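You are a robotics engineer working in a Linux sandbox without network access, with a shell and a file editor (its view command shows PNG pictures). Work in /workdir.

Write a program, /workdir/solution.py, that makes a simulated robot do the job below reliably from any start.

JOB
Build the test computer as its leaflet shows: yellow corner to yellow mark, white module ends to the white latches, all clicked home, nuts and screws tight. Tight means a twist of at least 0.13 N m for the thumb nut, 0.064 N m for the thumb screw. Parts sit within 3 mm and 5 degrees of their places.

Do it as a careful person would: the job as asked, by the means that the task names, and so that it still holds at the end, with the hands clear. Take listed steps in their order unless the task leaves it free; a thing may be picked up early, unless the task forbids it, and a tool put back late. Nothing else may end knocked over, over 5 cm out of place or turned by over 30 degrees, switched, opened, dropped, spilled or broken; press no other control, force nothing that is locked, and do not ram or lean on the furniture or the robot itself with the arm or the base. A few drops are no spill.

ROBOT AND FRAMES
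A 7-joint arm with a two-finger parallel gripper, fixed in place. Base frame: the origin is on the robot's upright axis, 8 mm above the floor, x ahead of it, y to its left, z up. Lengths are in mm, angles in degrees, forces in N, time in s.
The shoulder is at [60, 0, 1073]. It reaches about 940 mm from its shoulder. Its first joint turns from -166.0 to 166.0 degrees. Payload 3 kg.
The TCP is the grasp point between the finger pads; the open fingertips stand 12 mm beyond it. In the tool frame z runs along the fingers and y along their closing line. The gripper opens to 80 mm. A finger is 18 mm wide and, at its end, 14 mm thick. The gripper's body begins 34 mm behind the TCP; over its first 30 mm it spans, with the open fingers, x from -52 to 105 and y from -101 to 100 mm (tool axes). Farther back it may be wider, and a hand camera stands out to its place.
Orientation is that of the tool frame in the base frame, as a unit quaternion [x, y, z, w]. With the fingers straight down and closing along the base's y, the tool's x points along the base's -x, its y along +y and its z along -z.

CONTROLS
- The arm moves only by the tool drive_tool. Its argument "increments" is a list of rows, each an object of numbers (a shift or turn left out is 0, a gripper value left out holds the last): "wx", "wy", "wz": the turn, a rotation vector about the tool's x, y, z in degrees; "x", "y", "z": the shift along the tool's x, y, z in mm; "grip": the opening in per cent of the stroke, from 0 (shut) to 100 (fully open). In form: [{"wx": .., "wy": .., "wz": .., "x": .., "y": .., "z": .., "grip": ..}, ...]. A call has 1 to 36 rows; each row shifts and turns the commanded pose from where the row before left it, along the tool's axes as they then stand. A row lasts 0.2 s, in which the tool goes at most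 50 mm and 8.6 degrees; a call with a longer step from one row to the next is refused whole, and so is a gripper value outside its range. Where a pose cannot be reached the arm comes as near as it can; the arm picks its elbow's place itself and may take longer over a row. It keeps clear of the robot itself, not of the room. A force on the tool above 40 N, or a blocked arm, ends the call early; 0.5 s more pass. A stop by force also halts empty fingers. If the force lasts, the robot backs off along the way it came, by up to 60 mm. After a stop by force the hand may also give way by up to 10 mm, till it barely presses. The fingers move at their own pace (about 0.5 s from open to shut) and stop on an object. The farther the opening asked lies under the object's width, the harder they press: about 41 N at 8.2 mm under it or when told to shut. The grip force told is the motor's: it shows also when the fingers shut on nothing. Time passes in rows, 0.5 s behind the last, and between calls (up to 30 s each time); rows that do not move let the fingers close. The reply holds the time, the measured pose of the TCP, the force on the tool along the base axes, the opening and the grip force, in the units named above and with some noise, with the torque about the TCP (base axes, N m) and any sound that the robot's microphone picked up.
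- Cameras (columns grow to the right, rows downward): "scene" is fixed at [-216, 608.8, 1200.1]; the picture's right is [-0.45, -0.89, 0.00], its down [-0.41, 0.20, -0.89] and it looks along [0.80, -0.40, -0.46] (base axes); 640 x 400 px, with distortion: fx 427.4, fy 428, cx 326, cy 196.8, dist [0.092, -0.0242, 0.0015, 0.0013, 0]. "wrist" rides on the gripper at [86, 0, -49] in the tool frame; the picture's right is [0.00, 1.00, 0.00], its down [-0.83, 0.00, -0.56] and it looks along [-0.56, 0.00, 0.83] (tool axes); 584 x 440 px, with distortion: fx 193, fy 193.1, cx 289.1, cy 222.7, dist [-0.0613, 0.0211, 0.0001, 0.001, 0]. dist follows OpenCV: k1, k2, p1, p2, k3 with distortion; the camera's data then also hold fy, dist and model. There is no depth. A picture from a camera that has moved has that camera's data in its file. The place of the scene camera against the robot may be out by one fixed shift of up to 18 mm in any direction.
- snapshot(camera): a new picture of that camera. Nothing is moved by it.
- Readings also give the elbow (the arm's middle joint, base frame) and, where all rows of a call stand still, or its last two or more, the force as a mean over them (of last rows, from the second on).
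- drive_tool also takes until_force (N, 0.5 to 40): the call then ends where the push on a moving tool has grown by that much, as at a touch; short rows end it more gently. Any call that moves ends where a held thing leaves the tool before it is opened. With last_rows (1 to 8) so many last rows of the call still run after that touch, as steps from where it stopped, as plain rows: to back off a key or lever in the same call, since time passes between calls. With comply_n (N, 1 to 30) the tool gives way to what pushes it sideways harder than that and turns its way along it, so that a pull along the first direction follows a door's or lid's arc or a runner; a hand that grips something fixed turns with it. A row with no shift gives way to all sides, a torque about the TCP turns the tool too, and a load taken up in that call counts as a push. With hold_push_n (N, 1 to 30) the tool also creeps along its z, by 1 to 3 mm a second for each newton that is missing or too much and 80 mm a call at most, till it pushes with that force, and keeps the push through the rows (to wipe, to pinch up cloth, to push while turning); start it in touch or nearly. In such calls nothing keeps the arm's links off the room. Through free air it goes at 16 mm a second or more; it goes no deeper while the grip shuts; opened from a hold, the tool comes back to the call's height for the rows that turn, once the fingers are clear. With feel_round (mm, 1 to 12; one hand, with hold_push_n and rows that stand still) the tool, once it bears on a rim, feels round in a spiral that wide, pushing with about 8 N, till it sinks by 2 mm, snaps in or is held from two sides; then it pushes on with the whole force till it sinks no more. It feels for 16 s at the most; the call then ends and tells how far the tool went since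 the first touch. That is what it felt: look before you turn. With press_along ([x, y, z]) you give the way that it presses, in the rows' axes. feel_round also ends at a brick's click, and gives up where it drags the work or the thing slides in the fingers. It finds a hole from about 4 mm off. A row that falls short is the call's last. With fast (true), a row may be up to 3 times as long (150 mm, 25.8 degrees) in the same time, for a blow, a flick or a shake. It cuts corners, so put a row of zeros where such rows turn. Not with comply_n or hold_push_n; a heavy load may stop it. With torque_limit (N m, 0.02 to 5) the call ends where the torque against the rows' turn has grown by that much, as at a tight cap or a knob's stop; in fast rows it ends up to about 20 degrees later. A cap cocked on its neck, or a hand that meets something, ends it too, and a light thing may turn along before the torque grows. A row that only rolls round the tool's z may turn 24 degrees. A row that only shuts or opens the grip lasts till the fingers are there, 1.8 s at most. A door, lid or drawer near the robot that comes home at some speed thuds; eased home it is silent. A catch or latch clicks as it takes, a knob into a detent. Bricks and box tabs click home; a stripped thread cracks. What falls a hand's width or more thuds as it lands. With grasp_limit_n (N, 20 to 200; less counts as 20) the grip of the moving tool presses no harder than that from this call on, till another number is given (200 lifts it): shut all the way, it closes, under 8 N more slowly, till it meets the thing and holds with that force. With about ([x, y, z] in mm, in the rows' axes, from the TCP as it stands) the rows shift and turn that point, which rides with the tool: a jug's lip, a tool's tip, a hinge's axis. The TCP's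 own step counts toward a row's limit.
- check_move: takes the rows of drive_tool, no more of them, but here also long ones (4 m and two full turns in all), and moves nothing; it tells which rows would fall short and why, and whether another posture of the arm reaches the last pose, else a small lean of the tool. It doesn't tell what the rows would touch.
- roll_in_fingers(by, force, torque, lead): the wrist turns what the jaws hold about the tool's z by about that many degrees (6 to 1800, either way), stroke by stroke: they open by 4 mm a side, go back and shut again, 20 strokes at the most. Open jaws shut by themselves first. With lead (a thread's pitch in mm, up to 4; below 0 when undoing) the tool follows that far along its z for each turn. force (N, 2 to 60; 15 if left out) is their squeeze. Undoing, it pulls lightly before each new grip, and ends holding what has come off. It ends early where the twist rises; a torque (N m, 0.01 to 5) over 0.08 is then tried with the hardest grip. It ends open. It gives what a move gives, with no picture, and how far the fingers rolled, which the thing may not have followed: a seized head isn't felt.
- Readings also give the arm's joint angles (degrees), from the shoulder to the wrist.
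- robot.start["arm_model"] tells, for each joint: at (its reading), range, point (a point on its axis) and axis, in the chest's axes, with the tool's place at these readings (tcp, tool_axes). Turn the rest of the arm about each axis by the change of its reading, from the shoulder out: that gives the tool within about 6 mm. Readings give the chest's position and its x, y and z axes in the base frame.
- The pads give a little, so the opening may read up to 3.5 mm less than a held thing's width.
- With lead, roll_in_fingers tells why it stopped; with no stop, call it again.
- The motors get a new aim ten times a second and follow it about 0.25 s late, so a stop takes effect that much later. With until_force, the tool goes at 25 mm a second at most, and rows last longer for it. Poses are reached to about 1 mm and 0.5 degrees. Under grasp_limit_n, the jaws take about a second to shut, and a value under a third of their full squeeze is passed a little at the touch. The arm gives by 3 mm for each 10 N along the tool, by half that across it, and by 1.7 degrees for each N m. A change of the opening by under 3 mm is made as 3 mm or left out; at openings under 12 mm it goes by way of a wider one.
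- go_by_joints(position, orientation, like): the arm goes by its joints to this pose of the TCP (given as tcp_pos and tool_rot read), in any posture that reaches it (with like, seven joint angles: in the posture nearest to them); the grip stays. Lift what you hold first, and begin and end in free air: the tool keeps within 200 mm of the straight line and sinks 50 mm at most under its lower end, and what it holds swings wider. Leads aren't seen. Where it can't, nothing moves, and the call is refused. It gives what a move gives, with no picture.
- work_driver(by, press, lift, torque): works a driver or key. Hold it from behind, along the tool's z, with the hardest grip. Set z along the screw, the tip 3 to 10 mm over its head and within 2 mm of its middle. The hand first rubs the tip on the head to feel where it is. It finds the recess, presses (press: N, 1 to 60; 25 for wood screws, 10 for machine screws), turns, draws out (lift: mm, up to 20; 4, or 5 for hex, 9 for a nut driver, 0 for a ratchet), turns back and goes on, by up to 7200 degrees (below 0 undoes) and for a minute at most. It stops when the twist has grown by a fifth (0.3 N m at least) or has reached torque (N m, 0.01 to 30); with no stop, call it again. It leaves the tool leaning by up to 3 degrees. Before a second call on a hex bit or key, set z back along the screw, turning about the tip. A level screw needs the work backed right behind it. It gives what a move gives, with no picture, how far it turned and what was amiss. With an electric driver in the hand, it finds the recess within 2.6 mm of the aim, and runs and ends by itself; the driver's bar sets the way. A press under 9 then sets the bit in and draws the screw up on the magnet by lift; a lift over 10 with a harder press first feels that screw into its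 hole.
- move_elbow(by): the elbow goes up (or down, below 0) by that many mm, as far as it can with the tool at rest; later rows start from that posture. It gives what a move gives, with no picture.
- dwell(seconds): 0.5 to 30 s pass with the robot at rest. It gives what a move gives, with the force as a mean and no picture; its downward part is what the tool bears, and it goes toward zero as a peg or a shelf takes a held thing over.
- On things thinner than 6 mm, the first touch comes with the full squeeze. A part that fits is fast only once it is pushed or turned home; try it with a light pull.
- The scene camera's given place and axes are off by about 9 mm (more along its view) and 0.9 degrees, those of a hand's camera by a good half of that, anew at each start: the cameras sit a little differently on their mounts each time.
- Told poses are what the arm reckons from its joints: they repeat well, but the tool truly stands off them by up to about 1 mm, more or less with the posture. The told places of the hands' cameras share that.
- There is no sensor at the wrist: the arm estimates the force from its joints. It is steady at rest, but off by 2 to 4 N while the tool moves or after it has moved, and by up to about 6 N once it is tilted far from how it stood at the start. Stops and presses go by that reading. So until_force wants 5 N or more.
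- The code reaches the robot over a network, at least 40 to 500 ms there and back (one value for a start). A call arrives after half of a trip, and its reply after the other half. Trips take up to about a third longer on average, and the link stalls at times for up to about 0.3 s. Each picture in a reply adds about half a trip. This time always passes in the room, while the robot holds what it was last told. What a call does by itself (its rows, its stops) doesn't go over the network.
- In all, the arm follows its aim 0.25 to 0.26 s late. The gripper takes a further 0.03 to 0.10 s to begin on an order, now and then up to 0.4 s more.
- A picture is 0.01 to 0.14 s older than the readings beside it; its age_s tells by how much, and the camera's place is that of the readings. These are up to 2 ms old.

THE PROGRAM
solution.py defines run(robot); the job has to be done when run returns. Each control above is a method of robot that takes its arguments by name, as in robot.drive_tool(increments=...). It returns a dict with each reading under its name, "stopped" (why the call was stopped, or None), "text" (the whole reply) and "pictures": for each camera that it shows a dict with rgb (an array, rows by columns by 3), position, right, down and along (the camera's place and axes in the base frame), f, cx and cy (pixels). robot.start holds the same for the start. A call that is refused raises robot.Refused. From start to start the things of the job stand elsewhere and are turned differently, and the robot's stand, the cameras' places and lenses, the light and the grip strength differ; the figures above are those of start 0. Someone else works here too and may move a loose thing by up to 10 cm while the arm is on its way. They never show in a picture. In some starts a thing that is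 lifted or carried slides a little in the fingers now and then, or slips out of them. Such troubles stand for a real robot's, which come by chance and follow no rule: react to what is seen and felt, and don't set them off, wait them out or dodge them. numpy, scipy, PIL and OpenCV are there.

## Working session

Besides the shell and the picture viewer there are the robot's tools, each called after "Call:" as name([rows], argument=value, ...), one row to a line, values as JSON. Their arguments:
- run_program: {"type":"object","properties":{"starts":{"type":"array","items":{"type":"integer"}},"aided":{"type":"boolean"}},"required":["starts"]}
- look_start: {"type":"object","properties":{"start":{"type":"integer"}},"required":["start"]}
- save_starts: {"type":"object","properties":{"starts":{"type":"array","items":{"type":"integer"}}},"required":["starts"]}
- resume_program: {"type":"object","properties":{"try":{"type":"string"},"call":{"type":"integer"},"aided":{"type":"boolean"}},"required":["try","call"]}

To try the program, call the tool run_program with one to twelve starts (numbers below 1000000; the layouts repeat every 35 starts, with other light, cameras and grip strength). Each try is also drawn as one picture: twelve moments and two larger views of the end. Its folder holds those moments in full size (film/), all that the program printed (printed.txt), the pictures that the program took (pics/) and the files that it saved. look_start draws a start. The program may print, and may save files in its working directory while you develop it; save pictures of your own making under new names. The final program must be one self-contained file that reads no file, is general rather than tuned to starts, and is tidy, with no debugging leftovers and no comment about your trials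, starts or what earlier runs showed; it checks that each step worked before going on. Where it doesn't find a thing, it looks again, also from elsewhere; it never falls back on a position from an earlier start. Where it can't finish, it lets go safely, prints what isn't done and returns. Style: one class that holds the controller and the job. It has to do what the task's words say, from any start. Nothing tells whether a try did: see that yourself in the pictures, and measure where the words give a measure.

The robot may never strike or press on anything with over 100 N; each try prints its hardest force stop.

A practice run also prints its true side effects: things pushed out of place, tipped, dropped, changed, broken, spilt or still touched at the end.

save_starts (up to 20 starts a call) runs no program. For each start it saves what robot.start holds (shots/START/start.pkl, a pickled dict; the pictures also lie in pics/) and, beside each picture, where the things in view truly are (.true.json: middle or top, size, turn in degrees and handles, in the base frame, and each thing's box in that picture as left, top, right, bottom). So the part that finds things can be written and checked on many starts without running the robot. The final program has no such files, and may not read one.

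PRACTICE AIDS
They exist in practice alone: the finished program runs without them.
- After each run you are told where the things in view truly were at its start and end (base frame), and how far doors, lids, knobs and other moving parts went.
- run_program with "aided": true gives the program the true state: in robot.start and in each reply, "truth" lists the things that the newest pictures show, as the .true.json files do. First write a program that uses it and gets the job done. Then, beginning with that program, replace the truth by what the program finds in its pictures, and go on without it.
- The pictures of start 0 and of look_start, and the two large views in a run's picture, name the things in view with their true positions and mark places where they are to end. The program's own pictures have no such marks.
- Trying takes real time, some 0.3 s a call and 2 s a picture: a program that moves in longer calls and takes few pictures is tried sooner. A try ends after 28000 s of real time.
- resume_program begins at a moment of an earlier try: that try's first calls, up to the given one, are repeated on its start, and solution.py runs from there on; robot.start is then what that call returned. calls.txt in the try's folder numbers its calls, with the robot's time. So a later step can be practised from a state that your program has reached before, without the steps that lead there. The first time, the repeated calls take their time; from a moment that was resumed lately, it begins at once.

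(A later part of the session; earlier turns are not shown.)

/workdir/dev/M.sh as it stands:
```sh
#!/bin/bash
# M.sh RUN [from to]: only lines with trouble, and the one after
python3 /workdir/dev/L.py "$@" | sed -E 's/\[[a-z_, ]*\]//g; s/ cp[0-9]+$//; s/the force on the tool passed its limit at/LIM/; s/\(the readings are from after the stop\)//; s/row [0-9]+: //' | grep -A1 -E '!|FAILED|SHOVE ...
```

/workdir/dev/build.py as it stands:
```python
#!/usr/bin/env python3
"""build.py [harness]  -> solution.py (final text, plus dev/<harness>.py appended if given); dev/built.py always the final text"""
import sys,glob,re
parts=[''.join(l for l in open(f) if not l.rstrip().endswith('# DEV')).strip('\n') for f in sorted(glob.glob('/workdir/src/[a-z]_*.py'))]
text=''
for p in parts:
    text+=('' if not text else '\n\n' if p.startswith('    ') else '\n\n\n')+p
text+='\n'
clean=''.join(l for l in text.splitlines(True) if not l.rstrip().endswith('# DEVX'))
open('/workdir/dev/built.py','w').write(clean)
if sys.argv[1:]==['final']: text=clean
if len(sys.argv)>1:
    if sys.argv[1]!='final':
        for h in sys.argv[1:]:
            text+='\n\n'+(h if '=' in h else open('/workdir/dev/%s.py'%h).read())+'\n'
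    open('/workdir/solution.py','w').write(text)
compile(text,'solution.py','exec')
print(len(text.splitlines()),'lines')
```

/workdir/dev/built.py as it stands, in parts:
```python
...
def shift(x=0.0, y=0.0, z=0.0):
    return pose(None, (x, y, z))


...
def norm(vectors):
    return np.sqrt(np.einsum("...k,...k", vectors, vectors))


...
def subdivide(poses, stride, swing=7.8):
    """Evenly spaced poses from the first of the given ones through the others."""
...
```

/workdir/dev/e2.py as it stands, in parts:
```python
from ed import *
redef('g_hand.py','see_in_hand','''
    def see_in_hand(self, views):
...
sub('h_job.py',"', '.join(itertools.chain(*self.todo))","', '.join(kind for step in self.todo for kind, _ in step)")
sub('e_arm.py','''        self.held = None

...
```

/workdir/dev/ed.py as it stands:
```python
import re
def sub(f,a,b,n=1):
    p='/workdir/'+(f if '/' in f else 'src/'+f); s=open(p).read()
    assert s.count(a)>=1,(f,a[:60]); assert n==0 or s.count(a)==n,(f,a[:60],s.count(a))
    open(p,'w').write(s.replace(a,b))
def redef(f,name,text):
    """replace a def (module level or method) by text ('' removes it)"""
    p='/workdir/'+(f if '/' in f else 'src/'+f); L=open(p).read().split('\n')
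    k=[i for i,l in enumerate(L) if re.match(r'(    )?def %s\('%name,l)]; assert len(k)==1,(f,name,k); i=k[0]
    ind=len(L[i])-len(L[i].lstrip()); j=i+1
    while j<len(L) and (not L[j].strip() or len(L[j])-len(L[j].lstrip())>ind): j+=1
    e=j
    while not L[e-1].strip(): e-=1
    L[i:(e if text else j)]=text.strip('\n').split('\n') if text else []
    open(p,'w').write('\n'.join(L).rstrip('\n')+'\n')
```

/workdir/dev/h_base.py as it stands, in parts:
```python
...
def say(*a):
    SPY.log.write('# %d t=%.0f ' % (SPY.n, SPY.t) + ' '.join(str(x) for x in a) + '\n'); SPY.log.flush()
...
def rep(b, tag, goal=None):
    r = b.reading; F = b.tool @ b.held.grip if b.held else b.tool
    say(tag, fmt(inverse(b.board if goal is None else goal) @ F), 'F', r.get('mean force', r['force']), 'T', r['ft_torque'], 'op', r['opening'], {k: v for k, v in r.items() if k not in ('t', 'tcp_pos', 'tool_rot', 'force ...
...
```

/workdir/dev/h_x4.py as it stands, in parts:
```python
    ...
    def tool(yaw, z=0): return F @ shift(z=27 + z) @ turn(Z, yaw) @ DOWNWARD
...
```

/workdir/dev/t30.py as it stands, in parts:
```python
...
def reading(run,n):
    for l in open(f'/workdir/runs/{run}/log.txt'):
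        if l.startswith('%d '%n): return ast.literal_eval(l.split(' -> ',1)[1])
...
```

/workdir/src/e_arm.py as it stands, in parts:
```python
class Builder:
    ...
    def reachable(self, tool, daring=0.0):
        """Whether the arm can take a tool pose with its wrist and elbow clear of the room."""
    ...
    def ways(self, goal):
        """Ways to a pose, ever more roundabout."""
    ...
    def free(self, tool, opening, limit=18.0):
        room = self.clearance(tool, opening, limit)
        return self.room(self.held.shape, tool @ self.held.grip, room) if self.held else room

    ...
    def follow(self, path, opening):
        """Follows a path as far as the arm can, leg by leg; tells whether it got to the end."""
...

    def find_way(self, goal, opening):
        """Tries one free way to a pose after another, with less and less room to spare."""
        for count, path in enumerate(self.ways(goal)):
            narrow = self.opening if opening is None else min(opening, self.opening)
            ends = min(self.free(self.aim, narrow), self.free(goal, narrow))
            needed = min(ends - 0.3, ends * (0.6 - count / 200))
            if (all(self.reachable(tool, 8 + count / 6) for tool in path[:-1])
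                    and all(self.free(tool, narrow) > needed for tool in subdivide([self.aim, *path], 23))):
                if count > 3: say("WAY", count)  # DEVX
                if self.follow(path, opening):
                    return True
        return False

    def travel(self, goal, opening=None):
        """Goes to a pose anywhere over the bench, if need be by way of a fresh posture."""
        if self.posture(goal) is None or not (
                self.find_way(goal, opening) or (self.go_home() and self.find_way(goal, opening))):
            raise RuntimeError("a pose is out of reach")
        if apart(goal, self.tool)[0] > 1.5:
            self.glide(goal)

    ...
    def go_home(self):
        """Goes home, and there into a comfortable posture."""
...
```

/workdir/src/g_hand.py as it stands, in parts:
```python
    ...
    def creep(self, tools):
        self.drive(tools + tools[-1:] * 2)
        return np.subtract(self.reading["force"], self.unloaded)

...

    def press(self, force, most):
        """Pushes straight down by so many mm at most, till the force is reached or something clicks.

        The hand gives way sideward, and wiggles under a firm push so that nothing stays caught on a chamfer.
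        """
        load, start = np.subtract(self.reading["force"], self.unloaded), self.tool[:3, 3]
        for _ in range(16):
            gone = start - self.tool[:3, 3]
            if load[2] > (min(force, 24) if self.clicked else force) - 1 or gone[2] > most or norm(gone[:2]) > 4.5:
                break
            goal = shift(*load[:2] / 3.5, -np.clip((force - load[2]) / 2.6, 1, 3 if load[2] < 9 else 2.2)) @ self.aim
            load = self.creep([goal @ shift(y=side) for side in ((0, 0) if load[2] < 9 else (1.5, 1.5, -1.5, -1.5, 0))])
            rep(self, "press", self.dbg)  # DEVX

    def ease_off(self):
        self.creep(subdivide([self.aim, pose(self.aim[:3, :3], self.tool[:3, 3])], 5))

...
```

```bash
cd /workdir && grep -E "^(77[0-6]|78[2-3]|79[5-9]|9[89][0-9]) " runs/040_start144/log.txt | grep -o "^[0-9]* \|[a-z_]* {'\(inc\|by\)\|'tcp_pos': [^]]*\]\|'joint angles': [^]]*\]" | paste -sd' ' | sed 's/\] \([0-9]\)/]\n\1/g' | cut -c1-200; grep -E "^57[0-5] " runs/040_start141/log.txt | grep -o "^[0-9]* \|'heard': [^,]*" | paste -sd' '; grep -E "^(1[89][0-9][0-9]) " runs/039_start64/log.txt | grep -o "'tcp_pos': [^]]*\]\|'joint angles': [^]]*\]" | tail -2; grep SHORT runs/039_start64/log.txt | tail -2 | cut -c1-220
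```

```text
770  check_move {'inc 771  drive_tool {'inc 'tcp_pos': [-58.1, 662.6, 864.3] 'joint angles': [-53.9, -56.2, 140.2, 72.1, 30.6, 83.3, -14.7]
772  move_elbow {'by 'tcp_pos': [-57.4, 662.8, 864.2] 'joint angles': [-63.1, -51.4, 155.2, 72.9, 18.4, 80.0, -9.1]
773  774  check_move {'inc 775  drive_tool {'inc 'tcp_pos': [21.1, 674.4, 865.5] 'joint angles': [-54.6, -43.8, 142.2, 96.0, 32.8, 51.7, -25.6]
776  move_elbow {'by 'tcp_pos': [20.5, 675.4, 865.1] 'joint angles': [-66.0, -39.3, 156.1, 96.7, 20.0, 48.3, -18.5]
782  drive_tool {'inc 'tcp_pos': [-58.0, 706.7, 913.7] 'joint angles': [-59.5, -52.5, 142.9, 69.5, 38.6, 79.7, -16.3]
783  move_elbow {'by 'tcp_pos': [-57.5, 707.6, 913.5] 'joint angles': [-71.5, -47.6, 162.7, 70.4, 23.2, 75.1, -9.9]
795  drive_tool {'inc 'tcp_pos': [-28.7, 673.6, 947.1] 'joint angles': [-55.6, -36.0, 144.3, 92.5, 33.6, 62.8, -23.1]
796  drive_tool {'inc 'tcp_pos': [-28.7, 673.4, 947.0] 'joint angles': [-55.6, -36.0, 144.3, 92.5, 33.6, 62.8, -23.1]
797  check_move {'inc 798  drive_tool {'inc 'tcp_pos': [-58.0, 662.2, 864.2] 'joint angles': [-54.3, -55.8, 141.0, 72.5, 30.1, 82.8, -14.7]
799  move_elbow {'by 'tcp_pos': [-57.6, 662.9, 864.1] 'joint angles': [-64.6, -50.9, 157.5, 72.9, 16.7, 79.7, -8.4]
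980  check_move {'inc 981  check_move {'inc 982  check_move {'inc 983  drive_tool {'inc 'tcp_pos': [-67.6, 661.2, 965.0] 'joint angles': [-59.7, -31.3, 159.7, 91.9, -0.7, 62.0, 11.2]
984  check_move {'inc 985  check_move {'inc 986  check_move {'inc 987  drive_tool {'inc 'tcp_pos': [-128.0, 573.4, 983.3] 'joint angles': [-41.0, -18.1, 156.0, 112.9, -34.9, 56.5, 48.6]
988  check_move {'inc 989  check_move {'inc 990  check_move {'inc 991  drive_tool {'inc 'tcp_pos': [-81.5, 572.9, 1028.8] 'joint angles': [-46.1, -1.7, 149.6, 132.0, -77.8, 21.7, 84.6]
992  check_move {'inc 993  check_move {'inc 994  drive_tool {'inc 'tcp_pos': [-135.5, 647.4, 864.3] 'joint angles': [64.5, 52.1, 52.2, 94.5, -47.2, 57.9, 32.6]
995  move_elbow {'by 'tcp_pos': [-135.6, 647.5, 865.2] 'joint angles': [88.5, 38.5, 21.0, 97.0, -17.3, 47.6, 16.9]
996  997  check_move {'inc 998  drive_tool {'inc 'tcp_pos': [-57.4, 596.0, 840.1] 'joint angles': [87.2, 30.7, 14.8, 113.1, -16.8, 39.5, 36.1]
999 
570  571  572  573  574  575  'heard': 'snap'
'tcp_pos': [84.7, 385.8, 801.0]
'joint angles': [129.7, 14.6, -35.5, 155.7, 35.0, 14.9, 100.9]
# 4743 t=3752 SHORT 27 row 2 (row 2: joint 1, 7 at its end (1 is at the shoulder); short by 30.0 mm and 0.0 degrees; another posture of the arm reaches the last pose)
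# 4744 t=3752 SHORT 27 row 2 (row 2: joint 7 at its end (1 is at the shoulder); short by 36.0 mm and 0.0 degrees; another posture of the arm reaches the last pose)
```

```bash
cd /workdir/dev && cat > e4.py <<'EOF'
from ed import *
redef('g_hand.py','press','''
    def press(self, force, most):
        """Pushes straight down by so many mm at most, till the force is reached, it clicks or the robot stops.

        The hand gives way sideward, and wiggles under a firm push so that nothing stays caught on a chamfer.
        """
        load, start = np.subtract(self.reading["force"], self.unloaded), self.tool[:3, 3]
        with contextlib.suppress(RuntimeError):
            for _ in range(16):
                gone = start - self.tool[:3, 3]
                if load[2] > (min(force, 24) if self.clicked else force) - 1 or gone[2] > most or norm(gone[:2]) > 4.5:
                    break
                goal = shift(*load[:2] / 3.5, -np.clip((force - load[2]) / 2.6, 1, 3 if load[2] < 9 else 2.2)) @ self.aim
                load = self.creep([goal @ shift(y=side) for side in ((0, 0) if load[2] < 9 else (1.5, 1.5, -1.5, -1.5, 0))])
                rep(self, "press", self.dbg)  # DEVX
''')
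redef('e_arm.py','find_way','''
    def find_way(self, goal, opening, tries=100):
        """Tries one free way to a pose after another, with less and less room to spare."""
        for count, path in enumerate(self.ways(goal)):
            narrow = self.opening if opening is None else min(opening, self.opening)
            ends = min(self.free(self.aim, narrow), self.free(goal, narrow))
            needed = min(ends - 0.3, ends * (0.6 - count / 200))
            if (all(self.reachable(tool, 8 + count / 6) for tool in path[:-1])
                    and all(self.free(tool, narrow) > needed for tool in subdivide([self.aim, *path], 23))):
                if count > 3: say("WAY", count)  # DEVX
                arrived, tries = self.follow(path, opening), tries - 1
                if arrived or not tries:
                    return arrived
        return False
''')
sub('e_arm.py','self.find_way(goal, opening) or (self.go_home()','self.find_way(goal, opening, 6) or (self.go_home()')
EOF
python3 e4.py; cd ..; grep -c "WAY" runs/0{39,40}_*/log.txt | tr '\n' ' '; python3 - <<'EOF'
import glob,re
for f in sorted(glob.glob('/workdir/runs/0[34][0459]_*/log.txt')):
    q=[eval(m) for m in re.findall(r"'joint angles': (\[[^]]*\])",open(f).read())]
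    n=sum(abs(a[2])>110 for a in q)
    if n: print(f.split('/')[3],n,len(q),end='; ')
EOF
python3 dev/build.py h_base h_full
```

```text
runs/039_start109/log.txt:28 runs/039_start61/log.txt:43 runs/039_start63/log.txt:0 runs/039_start64/log.txt:2700 runs/039_start66/log.txt:0 runs/039_start67/log.txt:0 runs/039_start68/log.txt:0 runs/039_start69/log.txt:0 runs/040_start141/log.txt:0 runs/040_start144/log.txt:77 runs/040_start147/log.txt:0 runs/040_start150/log.txt:0 runs/040_start152/log.txt:0 runs/040_start157/log.txt:0 runs/040_start169/log.txt:0 runs/040_start174/log.txt:0 030_start2 30 817; 030_start4 56 729; 034_start56 423 1194; 035_start45 1 781; 035_start65 8 992; 035_start74 2 69; 039_start109 360 614; 039_start61 513 895; 039_start63 15 744; 039_start64 42 1110; 040_start144 230 886; 040_start150 78 805; 2450 lines
```

Call:
run_program(starts=[161,163,173,154,142,166,160,165,171,149], aided=true)

```text
start 161: the program ran to its end; ended at 2858 s after 1207 calls; force stops 0; side effects: none; picture: runs/041_start161/film.png
truly, at the start (base frame, mm): processor middle [521.0, 87.0, 765.0], turned -52.0 degrees; heat sink middle [783.0, 275.0, 770.0], turned -56.0 degrees; thumb nut middle [832.0, 163.0, 758.0], turned 33.0 degrees; thumb nut middle [770.0, 97.0, 758.0], turned -47.0 degrees; cooler fan middle [735.0, 30.0, 757.0], turned -79.0 degrees; long memory module middle [597.0, 227.0, 774.0], turned -52.0 degrees; long memory module middle [613.0, 207.0, 774.0], turned -52.0 degrees; long memory module middle [629.0, 187.0, 774.0], turned -52.0 degrees; long memory module middle [645.0, 166.0, 774.0], turned -52.0 degrees; graphics card middle [305.0, 599.0, 790.0], turned -43.0 degrees; network card middle [85.0, 603.0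, 755.0], turned -137.0 degrees; sound card middle [243.0, 664.0, 790.0], turned -43.0 degrees; thumb screw middle [385.0, 619.0, 756.0], turned -156.0 degrees; thumb screw middle [226.0, 332.0, 756.0], turned 38.0 degrees; thumb screw middle [331.0, 694.0, 756.0], turned -171.0 degrees; boot stick middle [680.0, 111.0, 777.0], turned -20.0 degrees
truly, at the end (base frame, mm): heat sink middle [470.0, 333.0, 800.0], turned -43.0 degrees; thumb nut middle [435.0, 294.0, 801.0], turned 163.0 degrees; thumb nut middle [505.0, 371.0, 801.0], turned -73.0 degrees; cooler fan middle [470.0, 333.0, 823.0], turned 137.0 degrees; long memory module middle [408.0, 389.0, 793.0], turned -43.0 degrees; long memory module middle [425.0, 375.0, 794.0], turned -43.0 degrees; long memory module middle [516.0, 291.0, 794.0], turned -43.0 degrees; long memory module middle [532.0, 276.0, 793.0], turned -43.0 degrees; graphics card middle [429.0, 458.0, 809.0], turned -43.0 degrees; network card middle [408.0, 491.0, 809.0], turned -43.0 degrees; sound card middle [376.0, 515.0, 809.0], turned -43.0 degrees; thumb screw middle [482.0, 512.0, 848.0], turned -6.0 degrees; thumb screw middle [453.0, 539.0, 848.0], turned -37.0 degrees; thumb screw middle [423.0, 566.0, 848.0], turned 23.0 degrees; boot stick middle [406.0, 263.0, 799.0], turned 137.0 degrees; mainboard test frame middle [439.0, 380.0, 796.0], turned -43.0 degrees

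start 163: the program ran to its end; ended at 2900 s after 1284 calls; force stops 0; side effects: none; picture: runs/041_start163/film.png
truly, at the start (base frame, mm): processor middle [579.0, 57.0, 754.0], turned -15.0 degrees; heat sink middle [903.0, 195.0, 759.0], turned -44.0 degrees; thumb nut middle [409.0, 152.0, 748.0], turned 112.0 degrees; thumb nut middle [673.0, 129.0, 748.0], turned -47.0 degrees; cooler fan middle [734.0, 67.0, 747.0], turned 57.0 degrees; long memory module middle [759.0, 277.0, 764.0], turned -42.0 degrees; long memory module middle [778.0, 260.0, 764.0], turned -42.0 degrees; long memory module middle [798.0, 243.0, 764.0], turned -42.0 degrees; long memory module middle [817.0, 225.0, 764.0], turned -42.0 degrees; graphics card middle [330.0, 555.0, 779.0], turned -11.0 degrees; network card middle [288.0, 574.0, 779.0], turned -11.0 degrees; sound card middle [243.0, 578.0, 779.0], turned -11.0 degrees; thumb screw middle [254.0, 436.0, 746.0], turned -60.0 degrees; thumb screw middle [505.0, 514.0, 746.0], turned 88.0 degrees; thumb screw middle [171.0, 369.0, 746.0], turned 94.0 degrees; boot stick middle [671.0, 6.0, 766.0], turned -15.0 degrees
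truly, at the end (base frame, mm): heat sink middle [519.0, 274.0, 789.0], turned -35.0 degrees; thumb nut middle [489.0, 230.0, 791.0], turned -51.0 degrees; thumb nut middle [550.0, 315.0, 790.0], turned 42.0 degrees; cooler fan middle [519.0, 274.0, 813.0], turned -35.0 degrees; long memory module middle [451.0, 322.0, 783.0], turned -36.0 degrees; long memory module middle [469.0, 308.0, 783.0], turned -36.0 degrees; long memory module middle [570.0, 236.0, 783.0], turned -36.0 degrees; long memory module middle [588.0, 224.0, 783.0], turned -36.0 degrees; graphics card middle [463.0, 392.0, 798.0], turned -36.0 degrees; network card middle [439.0, 423.0, 798.0], turned -36.0 degrees; sound card middle [403.0, 442.0, 798.0], turned -35.0 degrees; thumb screw middle [509.0, 452.0, 838.0], turned 19.0 degrees; thumb screw middle [444.0, 499.0, 838.0], turned -129.0 degrees; thumb screw middle [477.0, 475.0, 838.0], turned 24.0 degrees; boot stick middle [464.0, 195.0, 788.0], turned -35.0 degrees; mainboard test frame middle [483.0, 316.0, 785.0], turned -36.0 degrees

start 173: the program ran to its end; ended at 2661 s after 1237 calls; force stops 0; side effects: none; picture: runs/041_start173/film.png
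truly, at the start (base frame, mm): processor middle [575.0, -31.0, 748.0], turned -75.0 degrees; heat sink middle [853.0, -57.0, 753.0], turned 142.0 degrees; thumb nut middle [418.0, 130.0, 742.0], turned 32.0 degrees; thumb nut middle [689.0, -251.0, 742.0], turned -42.0 degrees; cooler fan middle [754.0, -163.0, 741.0], turned -23.0 degrees; long memory module middle [722.0, 64.0, 758.0], turned -47.0 degrees; long memory module middle [739.0, 45.0, 758.0], turned -47.0 degrees; long memory module middle [757.0, 26.0, 758.0], turned -47.0 degrees; long memory module middle [775.0, 7.0, 758.0], turned -47.0 degrees; graphics card middle [250.0, 540.0, 744.0], turned 83.0 degrees; network card middle [480.0, 555.0, 773.0], turned -37.0 degrees; sound card middle [441.0, 578.0, 773.0], turned -37.0 degrees; thumb screw middle [361.0, 462.0, 740.0], turned 146.0 degrees; thumb screw middle [317.0, 308.0, 740.0], turned -167.0 degrees; thumb screw middle [245.0, 390.0, 740.0], turned 172.0 degrees; boot stick middle [600.0, -106.0, 760.0], turned -33.0 degrees
truly, at the end (base frame, mm): heat sink middle [575.0, 180.0, 783.0], turned -56.0 degrees; thumb nut middle [533.0, 149.0, 784.0], turned -137.0 degrees; thumb nut middle [619.0, 208.0, 784.0], turned 155.0 degrees; cooler fan middle [575.0, 180.0, 806.0], turned -55.0 degrees; long memory module middle [541.0, 230.0, 777.0], turned -56.0 degrees; long memory module middle [623.0, 109.0, 777.0], turned -56.0 degrees; long memory module middle [528.0, 248.0, 777.0], turned -56.0 degrees; long memory module middle [611.0, 128.0, 777.0], turned -56.0 degrees; graphics card middle [563.0, 310.0, 792.0], turned -56.0 degrees; network card middle [551.0, 348.0, 792.0], turned -55.0 degrees; sound card middle [525.0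, 378.0, 792.0], turned -55.0 degrees; thumb screw middle [605.0, 384.0, 831.0], turned -49.0 degrees; thumb screw middle [627.0, 351.0, 831.0], turned -1.0 degrees; thumb screw middle [582.0, 417.0, 831.0], turned 5.0 degrees; boot stick middle [497.0, 125.0, 782.0], turned -56.0 degrees; mainboard test frame middle [556.0, 232.0, 779.0], turned -56.0 degrees

start 154: the program ran to its end; ended at 3871 s after 1546 calls; force stops 0; side effects: none; picture: runs/041_start154/film.png
truly, at the start (base frame, mm): processor middle [559.0, -14.0, 762.0], turned -81.0 degrees; heat sink middle [872.0, 59.0, 768.0], turned 127.0 degrees; thumb nut middle [602.0, -70.0, 756.0], turned 109.0 degrees; thumb nut middle [557.0, -93.0, 756.0], turned 46.0 degrees; cooler fan middle [664.0, -207.0, 755.0], turned -6.0 degrees; long memory module middle [678.0, 69.0, 772.0], turned -66.0 degrees; long memory module middle [689.0, 45.0, 772.0], turned -66.0 degrees; long memory module middle [699.0, 22.0, 772.0], turned -66.0 degrees; long memory module middle [710.0, -2.0, 772.0], turned -66.0 degrees; graphics card middle [704.0, 264.0, 758.0], turned -82.0 degrees; network card middle [355.0, 480.0, 753.0], turned 105.0 degrees; sound card middle [471.0, 576.0, 788.0], turned -36.0 degrees; thumb screw middle [610.0, 451.0, 754.0], turned -18.0 degrees; thumb screw middle [626.0, 361.0, 754.0], turned -51.0 degrees; thumb screw middle [322.0, 340.0, 754.0], turned 10.0 degrees; boot stick middle [577.0, -146.0, 774.0], turned -74.0 degrees
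truly, at the end (base frame, mm): heat sink middle [534.0, 165.0, 797.0], turned -57.0 degrees; thumb nut middle [578.0, 192.0, 799.0], turned 81.0 degrees; thumb nut middle [491.0, 136.0, 799.0], turned -126.0 degrees; cooler fan middle [534.0, 165.0, 821.0], turned -57.0 degrees; long memory module middle [580.0, 94.0, 791.0], turned -57.0 degrees; long memory module middle [489.0, 235.0, 791.0], turned -57.0 degrees; long memory module middle [568.0, 112.0, 791.0], turned -57.0 degrees; long memory module middle [501.0, 216.0, 791.0], turned -57.0 degrees; graphics card middle [525.0, 296.0, 807.0], turned -57.0 degrees; network card middle [515.0, 334.0, 806.0], turned -57.0 degrees; sound card middle [488.0, 364.0, 806.0], turned -57.0 degrees; thumb screw middle [590.0, 335.0, 846.0], turned -68.0 degrees; thumb screw middle [547.0, 402.0, 846.0], turned 154.0 degrees; thumb screw middle [569.0, 369.0, 846.0], turned -2.0 degrees; boot stick middle [455.0, 112.0, 796.0], turned 123.0 degrees; mainboard test frame middle [516.0, 218.0, 793.0], turned -57.0 degrees
truly, parts that move: mailer right lid wing turns from 90 (shut) to 0 (open) degrees: 0 at the start, 0 to 0 on the way, 0 at the end; mailer right inner wall turns from 90 (shut) to 0 (open) degrees: -0 at the start, -0 to -0 on the way, -0 at the end

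start 142: the program ran to its end; ended at 2929 s after 1308 calls; force stops 0; side effects: none; picture: runs/041_start142/film.png
truly, at the start (base frame, mm): processor middle [521.0, 28.0, 750.0], turned -47.0 degrees; heat sink middle [774.0, 48.0, 755.0], turned -47.0 degrees; thumb nut middle [813.0, 173.0, 744.0], turned 74.0 degrees; thumb nut middle [858.0, 26.0, 744.0], turned -93.0 degrees; cooler fan middle [681.0, -71.0, 743.0], turned 82.0 degrees; long memory module middle [659.0, 173.0, 760.0], turned -47.0 degrees; long memory module middle [677.0, 154.0, 760.0], turned -47.0 degrees; long memory module middle [695.0, 135.0, 760.0], turned -47.0 degrees; long memory module middle [712.0, 116.0, 760.0], turned -47.0 degrees; graphics card middle [124.0, 385.0, 746.0], turned -75.0 degrees; network card middle [203.0, 513.0, 747.0], turned -138.0 degrees; sound card middle [390.0, 567.0, 744.0], turned -158.0 degrees; thumb screw middle [267.0, 371.0, 742.0], turned -125.0 degrees; thumb screw middle [127.0, 528.0, 742.0], turned 96.0 degrees; thumb screw middle [366.0, 449.0, 742.0], turned -63.0 degrees; boot stick middle [582.0, -53.0, 762.0], turned -47.0 degrees
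truly, at the end (base frame, mm): heat sink middle [488.0, 233.0, 785.0], turned 132.0 degrees; thumb nut middle [449.0, 199.0, 786.0], turned -148.0 degrees; thumb nut middle [526.0, 269.0, 786.0], turned -80.0 degrees; cooler fan middle [488.0, 233.0, 808.0], turned -47.0 degrees; long memory module middle [431.0, 296.0, 779.0], turned -48.0 degrees; long memory module middle [446.0, 280.0, 779.0], turned -48.0 degrees; long memory module middle [529.0, 188.0, 779.0], turned -48.0 degrees; long memory module middle [545.0, 173.0, 779.0], turned -48.0 degrees; graphics card middle [457.0, 363.0, 794.0], turned -48.0 degrees; network card middle [440.0, 398.0, 794.0], turned -47.0 degrees; sound card middle [409.0, 424.0, 794.0], turned -48.0 degrees; thumb screw middle [488.0, 442.0, 834.0], turned 7.0 degrees; thumb screw middle [461.0, 471.0, 834.0], turned 14.0 degrees; thumb screw middle [515.0, 412.0, 834.0], turned -15.0 degrees; boot stick middle [418.0, 170.0, 784.0], turned -48.0 degrees; mainboard test frame middle [461.0, 284.0, 781.0], turned -48.0 degrees

start 166: the program ran to its end; ended at 2874 s after 1284 calls; force stops 0; side effects: none; picture: runs/041_start166/film.png
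truly, at the start (base frame, mm): processor middle [595.0, -75.0, 755.0], turned -64.0 degrees; heat sink middle [910.0, -39.0, 760.0], turned 39.0 degrees; thumb nut middle [456.0, 39.0, 749.0], turned 38.0 degrees; thumb nut middle [509.0, -30.0, 749.0], turned -1.0 degrees; cooler fan middle [645.0, -151.0, 748.0], turned -167.0 degrees; long memory module middle [708.0, 19.0, 765.0], turned -63.0 degrees; long memory module middle [720.0, -4.0, 765.0], turned -63.0 degrees; long memory module middle [732.0, -27.0, 765.0], turned -63.0 degrees; long memory module middle [744.0, -50.0, 765.0], turned -63.0 degrees; graphics card middle [517.0, 480.0, 780.0], turned -56.0 degrees; network card middle [501.0, 523.0, 780.0], turned -56.0 degrees; sound card middle [467.0, 335.0, 757.0], turned -48.0 degrees; thumb screw middle [312.0, 275.0, 747.0], turned -57.0 degrees; thumb screw middle [271.0, 366.0, 747.0], turned 16.0 degrees; thumb screw middle [395.0, 151.0, 747.0], turned -78.0 degrees; boot stick middle [745.0, -140.0, 767.0], turned -36.0 degrees
truly, at the end (base frame, mm): heat sink middle [588.0, 143.0, 790.0], turned 124.0 degrees; thumb nut middle [545.0, 112.0, 792.0], turned 107.0 degrees; thumb nut middle [631.0, 170.0, 791.0], turned 95.0 degrees; cooler fan middle [588.0, 143.0, 814.0], turned -56.0 degrees; long memory module middle [623.0, 90.0, 784.0], turned -56.0 degrees; long memory module middle [553.0, 193.0, 784.0], turned -56.0 degrees; long memory module middle [541.0, 211.0, 784.0], turned -56.0 degrees; long memory module middle [635.0, 72.0, 784.0], turned -56.0 degrees; graphics card middle [577.0, 273.0, 799.0], turned -56.0 degrees; network card middle [565.0, 310.0, 799.0], turned -56.0 degrees; sound card middle [538.0, 341.0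, 799.0], turned -56.0 degrees; thumb screw middle [596.0, 380.0, 839.0], turned -160.0 degrees; thumb screw middle [619.0, 346.0, 839.0], turned 0.0 degrees; thumb screw middle [641.0, 313.0, 839.0], turned -77.0 degrees; boot stick middle [509.0, 88.0, 789.0], turned 124.0 degrees; mainboard test frame middle [569.0, 195.0, 786.0], turned -56.0 degrees

start 160: the program ran to its end; ended at 2522 s after 1202 calls; force stops 0; side effects: none; picture: runs/041_start160/film.png
truly, at the start (base frame, mm): processor middle [591.0, 100.0, 752.0], turned -73.0 degrees; heat sink middle [905.0, 76.0, 757.0], turned 107.0 degrees; thumb nut middle [791.0, 16.0, 746.0], turned -150.0 degrees; thumb nut middle [806.0, 229.0, 746.0], turned 138.0 degrees; cooler fan middle [679.0, -14.0, 745.0], turned 127.0 degrees; long memory module middle [692.0, 169.0, 761.0], turned -54.0 degrees; long memory module middle [707.0, 148.0, 761.0], turned -54.0 degrees; long memory module middle [722.0, 127.0, 761.0], turned -54.0 degrees; long memory module middle [737.0, 106.0, 761.0], turned -54.0 degrees; graphics card middle [430.0, 522.0, 761.0], turned -144.0 degrees; network card middle [333.0, 631.0, 749.0], turned 124.0 degrees; sound card middle [407.0, 642.0, 777.0], turned -56.0 degrees; thumb screw middle [214.0, 511.0, 744.0], turned 131.0 degrees; thumb screw middle [293.0, 423.0, 744.0], turned -53.0 degrees; thumb screw middle [244.0, 451.0, 744.0], turned -133.0 degrees; boot stick middle [567.0, 23.0, 764.0], turned -70.0 degrees
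truly, at the end (base frame, mm): heat sink middle [552.0, 266.0, 787.0], turned 124.0 degrees; thumb nut middle [509.0, 238.0, 788.0], turned 111.0 degrees; thumb nut middle [595.0, 296.0, 788.0], turned 59.0 degrees; cooler fan middle [552.0, 266.0, 810.0], turned -56.0 degrees; long memory module middle [600.0, 197.0, 780.0], turned -56.0 degrees; long memory module middle [587.0, 216.0, 781.0], turned -56.0 degrees; long memory module middle [518.0, 318.0, 781.0], turned -56.0 degrees; long memory module middle [505.0, 336.0, 780.0], turned -56.0 degrees; graphics card middle [541.0, 399.0, 796.0], turned -56.0 degrees; network card middle [529.0, 436.0, 796.0], turned -56.0 degrees; sound card middle [502.0, 466.0, 796.0], turned -56.0 degrees; thumb screw middle [605.0, 439.0, 835.0], turned -59.0 degrees; thumb screw middle [560.0, 505.0, 835.0], turned -30.0 degrees; thumb screw middle [582.0, 472.0, 835.0], turned -1.0 degrees; boot stick middle [474.0, 214.0, 786.0], turned 124.0 degrees; mainboard test frame middle [533.0, 320.0, 783.0], turned -56.0 degrees

start 165: the program ran to its end; ended at 2657 s after 1195 calls; force stops 0; side effects: none; picture: runs/041_start165/film.png
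truly, at the start (base frame, mm): processor middle [511.0, 278.0, 750.0], turned -29.0 degrees; heat sink middle [751.0, 309.0, 755.0], turned -19.0 degrees; thumb nut middle [593.0, 189.0, 744.0], turned -64.0 degrees; thumb nut middle [482.0, 177.0, 744.0], turned 132.0 degrees; cooler fan middle [728.0, 145.0, 743.0], turned -160.0 degrees; long memory module middle [591.0, 425.0, 760.0], turned -43.0 degrees; long memory module middle [610.0, 407.0, 760.0], turned -43.0 degrees; long memory module middle [629.0, 390.0, 760.0], turned -43.0 degrees; long memory module middle [648.0, 372.0, 760.0], turned -43.0 degrees; graphics card middle [211.0, 696.0, 775.0], turned -29.0 degrees; network card middle [177.0, 728.0, 775.0], turned -29.0 degrees; sound card middle [-60.0, 640.0, 741.0], turned -101.0 degrees; thumb screw middle [112.0, 473.0, 742.0], turned 126.0 degrees; thumb screw middle [186.0, 565.0, 742.0], turned -150.0 degrees; thumb screw middle [41.0, 499.0, 742.0], turned 121.0 degrees; boot stick middle [580.0, 271.0, 762.0], turned -39.0 degrees
truly, at the end (base frame, mm): heat sink middle [397.0, 412.0, 785.0], turned -35.0 degrees; thumb nut middle [429.0, 454.0, 786.0], turned 85.0 degrees; thumb nut middle [368.0, 370.0, 787.0], turned -125.0 degrees; cooler fan middle [397.0, 412.0, 809.0], turned 145.0 degrees; long memory module middle [467.0, 363.0, 779.0], turned -35.0 degrees; long memory module middle [330.0, 461.0, 779.0], turned -35.0 degrees; long memory module middle [449.0, 376.0, 779.0], turned -35.0 degrees; long memory module middle [348.0, 448.0, 779.0], turned -35.0 degrees; graphics card middle [342.0, 531.0, 794.0], turned -35.0 degrees; network card middle [318.0, 562.0, 794.0], turned -36.0 degrees; sound card middle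 [282.0, 581.0, 794.0], turned -35.0 degrees; thumb screw middle [355.0, 615.0, 834.0], turned 21.0 degrees; thumb screw middle [388.0, 592.0, 834.0], turned 18.0 degrees; thumb screw middle [323.0, 638.0, 834.0], turned 20.0 degrees; boot stick middle [343.0, 335.0, 784.0], turned 144.0 degrees; mainboard test frame middle [362.0, 455.0, 781.0], turned -35.0 degrees

start 171: the program ran to its end; ended at 2565 s after 1150 calls; force stops 0; side effects: none; picture: runs/041_start171/film.png
truly, at the start (base frame, mm): processor middle [495.0, 244.0, 759.0], turned -8.0 degrees; heat sink middle [757.0, 334.0, 764.0], turned -19.0 degrees; thumb nut middle [664.0, 487.0, 753.0], turned -88.0 degrees; thumb nut middle [700.0, 116.0, 753.0], turned -1.0 degrees; cooler fan middle [648.0, 190.0, 752.0], turned -19.0 degrees; long memory module middle [563.0, 364.0, 769.0], turned -33.0 degrees; long memory module middle [585.0, 350.0, 769.0], turned -33.0 degrees; long memory module middle [607.0, 336.0, 769.0], turned -33.0 degrees; long memory module middle [629.0, 322.0, 769.0], turned -33.0 degrees; graphics card middle [215.0, 645.0, 784.0], turned -31.0 degrees; network card middle [182.0, 678.0, 784.0], turned -31.0 degrees; sound card middle [93.0, 666.0, 757.0], turned 149.0 degrees; thumb screw middle [4.0, 473.0, 751.0], turned 40.0 degrees; thumb screw middle [107.0, 375.0, 751.0], turned -73.0 degrees; thumb screw middle [173.0, 764.0, 751.0], turned 41.0 degrees; boot stick middle [499.0, 154.0, 771.0], turned -34.0 degrees
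truly, at the end (base frame, mm): heat sink middle [387.0, 403.0, 794.0], turned 147.0 degrees; thumb nut middle [359.0, 359.0, 795.0], turned -76.0 degrees; thumb nut middle [416.0, 446.0, 795.0], turned 133.0 degrees; cooler fan middle [387.0, 403.0, 817.0], turned -33.0 degrees; long memory module middle [317.0, 448.0, 788.0], turned -33.0 degrees; long memory module middle [458.0, 357.0, 788.0], turned -33.0 degrees; long memory module middle [440.0, 369.0, 788.0], turned -33.0 degrees; long memory module middle [335.0, 436.0, 788.0], turned -33.0 degrees; graphics card middle [325.0, 519.0, 803.0], turned -33.0 degrees; network card middle [299.0, 549.0, 803.0], turned -33.0 degrees; sound card middle [263.0, 566.0, 803.0], turned -33.0 degrees; thumb screw middle [301.0, 625.0, 842.0], turned 7.0 degrees; thumb screw middle [368.0, 582.0, 842.0], turned 6.0 degrees; thumb screw middle [335.0, 603.0, 842.0], turned -9.0 degrees; boot stick middle [336.0, 323.0, 793.0], turned 147.0 degrees; mainboard test frame middle [349.0, 444.0, 790.0], turned -33.0 degrees

start 149: the program ran to its end; ended at 2737 s after 1394 calls; force stops 0; side effects: none; picture: runs/041_start149/film.png
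truly, at the start (base frame, mm): processor middle [531.0, -13.0, 753.0], turned -29.0 degrees; heat sink middle [867.0, 99.0, 758.0], turned -81.0 degrees; thumb nut middle [601.0, 409.0, 747.0], turned 12.0 degrees; thumb nut middle [708.0, -142.0, 747.0], turned -43.0 degrees; cooler fan middle [751.0, -66.0, 746.0], turned -101.0 degrees; long memory module middle [639.0, 163.0, 763.0], turned -51.0 degrees; long memory module middle [656.0, 142.0, 763.0], turned -51.0 degrees; long memory module middle [672.0, 122.0, 763.0], turned -51.0 degrees; long memory module middle [688.0, 102.0, 763.0], turned -51.0 degrees; graphics card middle [448.0, 561.0, 749.0], turned 111.0 degrees; network card middle [152.0, 497.0, 747.0], turned 163.0 degrees; sound card middle [453.0, 654.0, 744.0], turned -4.0 degrees; thumb screw middle [278.0, 404.0, 745.0], turned 24.0 degrees; thumb screw middle [188.0, 324.0, 745.0], turned 77.0 degrees; thumb screw middle [397.0, 479.0, 745.0], turned -96.0 degrees; boot stick middle [696.0, -5.0, 765.0], turned -40.0 degrees
truly, at the end (base frame, mm): heat sink middle [493.0, 227.0, 788.0], turned 132.0 degrees; thumb nut middle [532.0, 261.0, 790.0], turned 13.0 degrees; thumb nut middle [455.0, 192.0, 790.0], turned -114.0 degrees; cooler fan middle [493.0, 227.0, 812.0], turned -48.0 degrees; long memory module middle [550.0, 164.0, 782.0], turned -48.0 degrees; long memory module middle [437.0, 289.0, 782.0], turned -48.0 degrees; long memory module middle [535.0, 180.0, 782.0], turned -48.0 degrees; long memory module middle [452.0, 272.0, 782.0], turned -48.0 degrees; graphics card middle [464.0, 355.0, 797.0], turned -48.0 degrees; network card middle [447.0, 390.0, 797.0], turned -48.0 degrees; sound card middle [417.0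, 417.0, 797.0], turned -48.0 degrees; thumb screw middle [469.0, 463.0, 837.0], turned -3.0 degrees; thumb screw middle [522.0, 404.0, 837.0], turned 12.0 degrees; thumb screw middle [495.0, 434.0, 837.0], turned 30.0 degrees; boot stick middle [423.0, 162.0, 787.0], turned -48.0 degrees; mainboard test frame middle [467.0, 277.0, 784.0], turned -48.0 degrees
```

```bash
cd /workdir; cp -r src bak/src_041; for s in 161 163 173 154 142 166 160 165 171 149; do echo "== $s"; grep -v "^#" runs/041_start$s/printed.txt | head -3 | cut -c1-200; grep -E "DEAD|GO HOME|BOARD MOVED" runs/041_start$s/log.txt | cut -c1-120 | head -4;  W=230 bash dev/M.sh 041_start$s; done
```

```text
== 161
154:nut1.83@450,23,-13 MOVE178(-6,0,24;180,76,180)->360,-150 h0.0 157:! the nut is not where it was 
167:nut1.62@440,129,-13 MOVE179(-7,0,25;180,53,180)->360,-150 h2.19 c16.8/17.6
1008:screw1.24@-123,-159,-15 MOVE154(-8,0,17;180,-76,0)->-213,-145 h1.34 c12.6/13.8 <thud> 1019:! the held thing left the tool
1029:screw1.51@-198,-119,-14 FIT78(-9,0,22;180,41,180)->-98,135 h1.73 c12.6/13.5 1050:p2e(0.2,-0.2,5.0) r r T T I0.55(0.0,-0.3,-0.8)z-0.3
== 163
T T r T T I1.71(-1.7,0.4,0.0)z0.5 515:fan1.57@349,-47,-22 FIT97(0,0,15;180,0,180)->54,-4 h0.0 518:! the fan is not where it was 
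I2.02(-0.0,-0.2,-0.1)z0.5 537:fan1.79@269,-15,-22 546:fan1.43@269,-15,-22 FIT73(0,0,15;180,0,180)->54,-4 h2.0 c49.2/50 <snap> 568:p1e(0.5,-0.3,0.1) I1.3(0.1,0.1,-0.6)z1.4
919:screw1.17@-104,193,-15 919:SHOVE screw False 145 [-46. 0.] 74 [-114.4 180.2 1. ] ypr [ 101.6 28.4 -179.7] 919:WAY 7
936:screw1.35@-113,188,-15 945:screw1.21@-114,187,-15 945:SHOVE screw False 140 [-46. 0.] 79 [-125.9 181.9 -2.7] ypr [ 95.2 27.3 -179.5] 945:WAY 4
961:screw1.23@-128,177,-15 961:SHOVE screw False 113 [-46. 0.] 79 [-55.5 174.4 20.7] ypr [ -90.2 -14.3 -155.7]
976:screw1.59@-149,179,-15 976:SHOVE screw False 110 [-46. 0.] 75 [-162.5 178.2 0.5] ypr [ 84.1 28.8 -174.6] 976:WAY 7
991:screw1.87@-179,176,-15 MOVE185(-8,-2,12;104,0,90)->-198,199 h1.97 c24.1/25.0
== 173
169:nut1.77@488,-152,-13 MOVE146(-7,0,25;180,53,180)->390,-135 h0.0 173:! the nut is not where it was 
183:nut1.58@6,-148,-14 MOVE231(-6,0,22;180,-76,0)->379,-125 h1.9 c16.8/17.6
== 154
1003:screw1.27@-47,181,-15 1003:SHOVE screw False 136 [ 44. -12.] 79 [-117.1 215.8 18.8] ypr [-117.1 -28.6 158.2]
1018:screw1.45@-39,168,-15 1027:screw1.21@-39,168,-16 1027:SHOVE screw False 133 [ 44. -12.] 80 [-103.4 206. 25.9] ypr [-108.9 -31.1 147.3]
1042:screw0.26@-3,157,-16 1060:screw0.83@-36,166,-15 1060:SHOVE screw False 174 [44. 12.] 38 [-24.7 164.8 6.6] ypr [ -85.6 -25. -172.3]
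1076:screw0.99@-2,153,-15 1076:SHOVE screw False 198 [44. 12.] 75 [-81.5 158.6 16.8] ypr [-78.8 -22. 161.7]
1091:screw0.91@10,151,-15 1091:SHOVE screw False 196 [44. 12.] 27 [ -8.5 158.3 5.3] ypr [-101.5 -25.9 -172. ]
1106:screw0.01@12,152,-15 1124:screw0.55@161,262,-15 1178:screw1.26@124,92,31 1187:screw0.6@140,150,-14 1196:screw1.17@34,147,-1 1205:screw0.86@30,148,-17 MOVE367(-8,-1,21;114,53,109)->-230,23 h0.9 c12.6/18.4 1213:SLID0.5,-4.6,8.4
== 142
152:nut1.54@312,206,-13 MOVE233(-4,0,15;90,0,90)->366,117 h1.79 c29.6/30.0 158:! the held thing left the tool
169:nut1.47@310,204,-13 MOVE219(-6,0,22;180,-76,0)->362,38 h1.5 c16.3/17.6
351:nut1.75@434,-167,-13 MOVE186(-6,0,24;0,-76,180)->420,-150 h2.25 c16.3/17.6 358:! the held thing left the tool
368:nut1.26@401,-188,8 MOVE276(-7,0,14;180,-45,0)->364,37 c16.5/17.6
== 166
# 337 t=706 BOARD MOVED [-0.9  0.3  0. ] ypr [-0.1 -0.   0. ]
# 429 t=838 GO HOME
348:nut1.17@161,-153,-13 MOVE163(-6,0,24;0,-76,180)->181,-150 h0.0 352:! the nut is not where it was 
363:nut1.16@114,-172,-13 373:nut1.68@114,-171,-13 MOVE250(-4,0,15;-90,-0,-90)->440,-120 h1.89 c29.6/30.0
991:screw1.28@-197,-160,-15 FIT84(-9,0,21;180,46,180)->-138,135 h1.81 c12.8/13.5 1001:! the held thing left the tool
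1011:screw1.25@-267,-147,-15 1020:screw1.19@-268,-147,-14 FIT122(-9,0,22;180,41,180)->-138,135 h1.6 c12.8/13.5 1042:p2e(0.4,-0.1,5.3) r r T T I0.66(-0.1,-0.0,-1.4)z0.8
== 160
== 165
310:nut1.73@356,-80,-13 MOVE154(-4,0,23;0,90,0)->334,-94 h1.31 c16.6/17.6 317:! the held thing left the tool
327:nut1.66@306,-31,-13 336:nut2.09@306,-31,-13 FIT96(-7,0,25;180,41,180)->55,47 h1.83 c16.6/17.7 362:p2e(0.1,0.4,3.7) I2.02(-0.7,-0.1,-0.8)z0.4
== 171
== 149
# 964 t=1779 GO HOME
# 1046 t=1810 GO HOME
955:screw1.43@-229,-157,-15 MOVE142(-8,0,17;0,76,0)->-213,-152 956:SHORT 33 row 15, 16, 17, 18, 19, 20, 21, 22, 23, 24, 25, 26, 27, 28, 29, 30, 31 (joint 6, 7 at its end 959:SHORT 21 row 3, 4, 5, 6, 7, 8, 9, 10, 11, 12, 13, 14, 15
1038:SHORT 9 row 6, 7, 8 (joint 5, 6 at its end (1 is at the shoulder); short by 19.0 mm and 3.0 degrees; an 1041:SHORT 6 row 3, 4, 5 (row 3: joint 5, 6 at its end (1 is at the shoulder); short by 19.0 mm and 3.0 degrees; an 1042:
```

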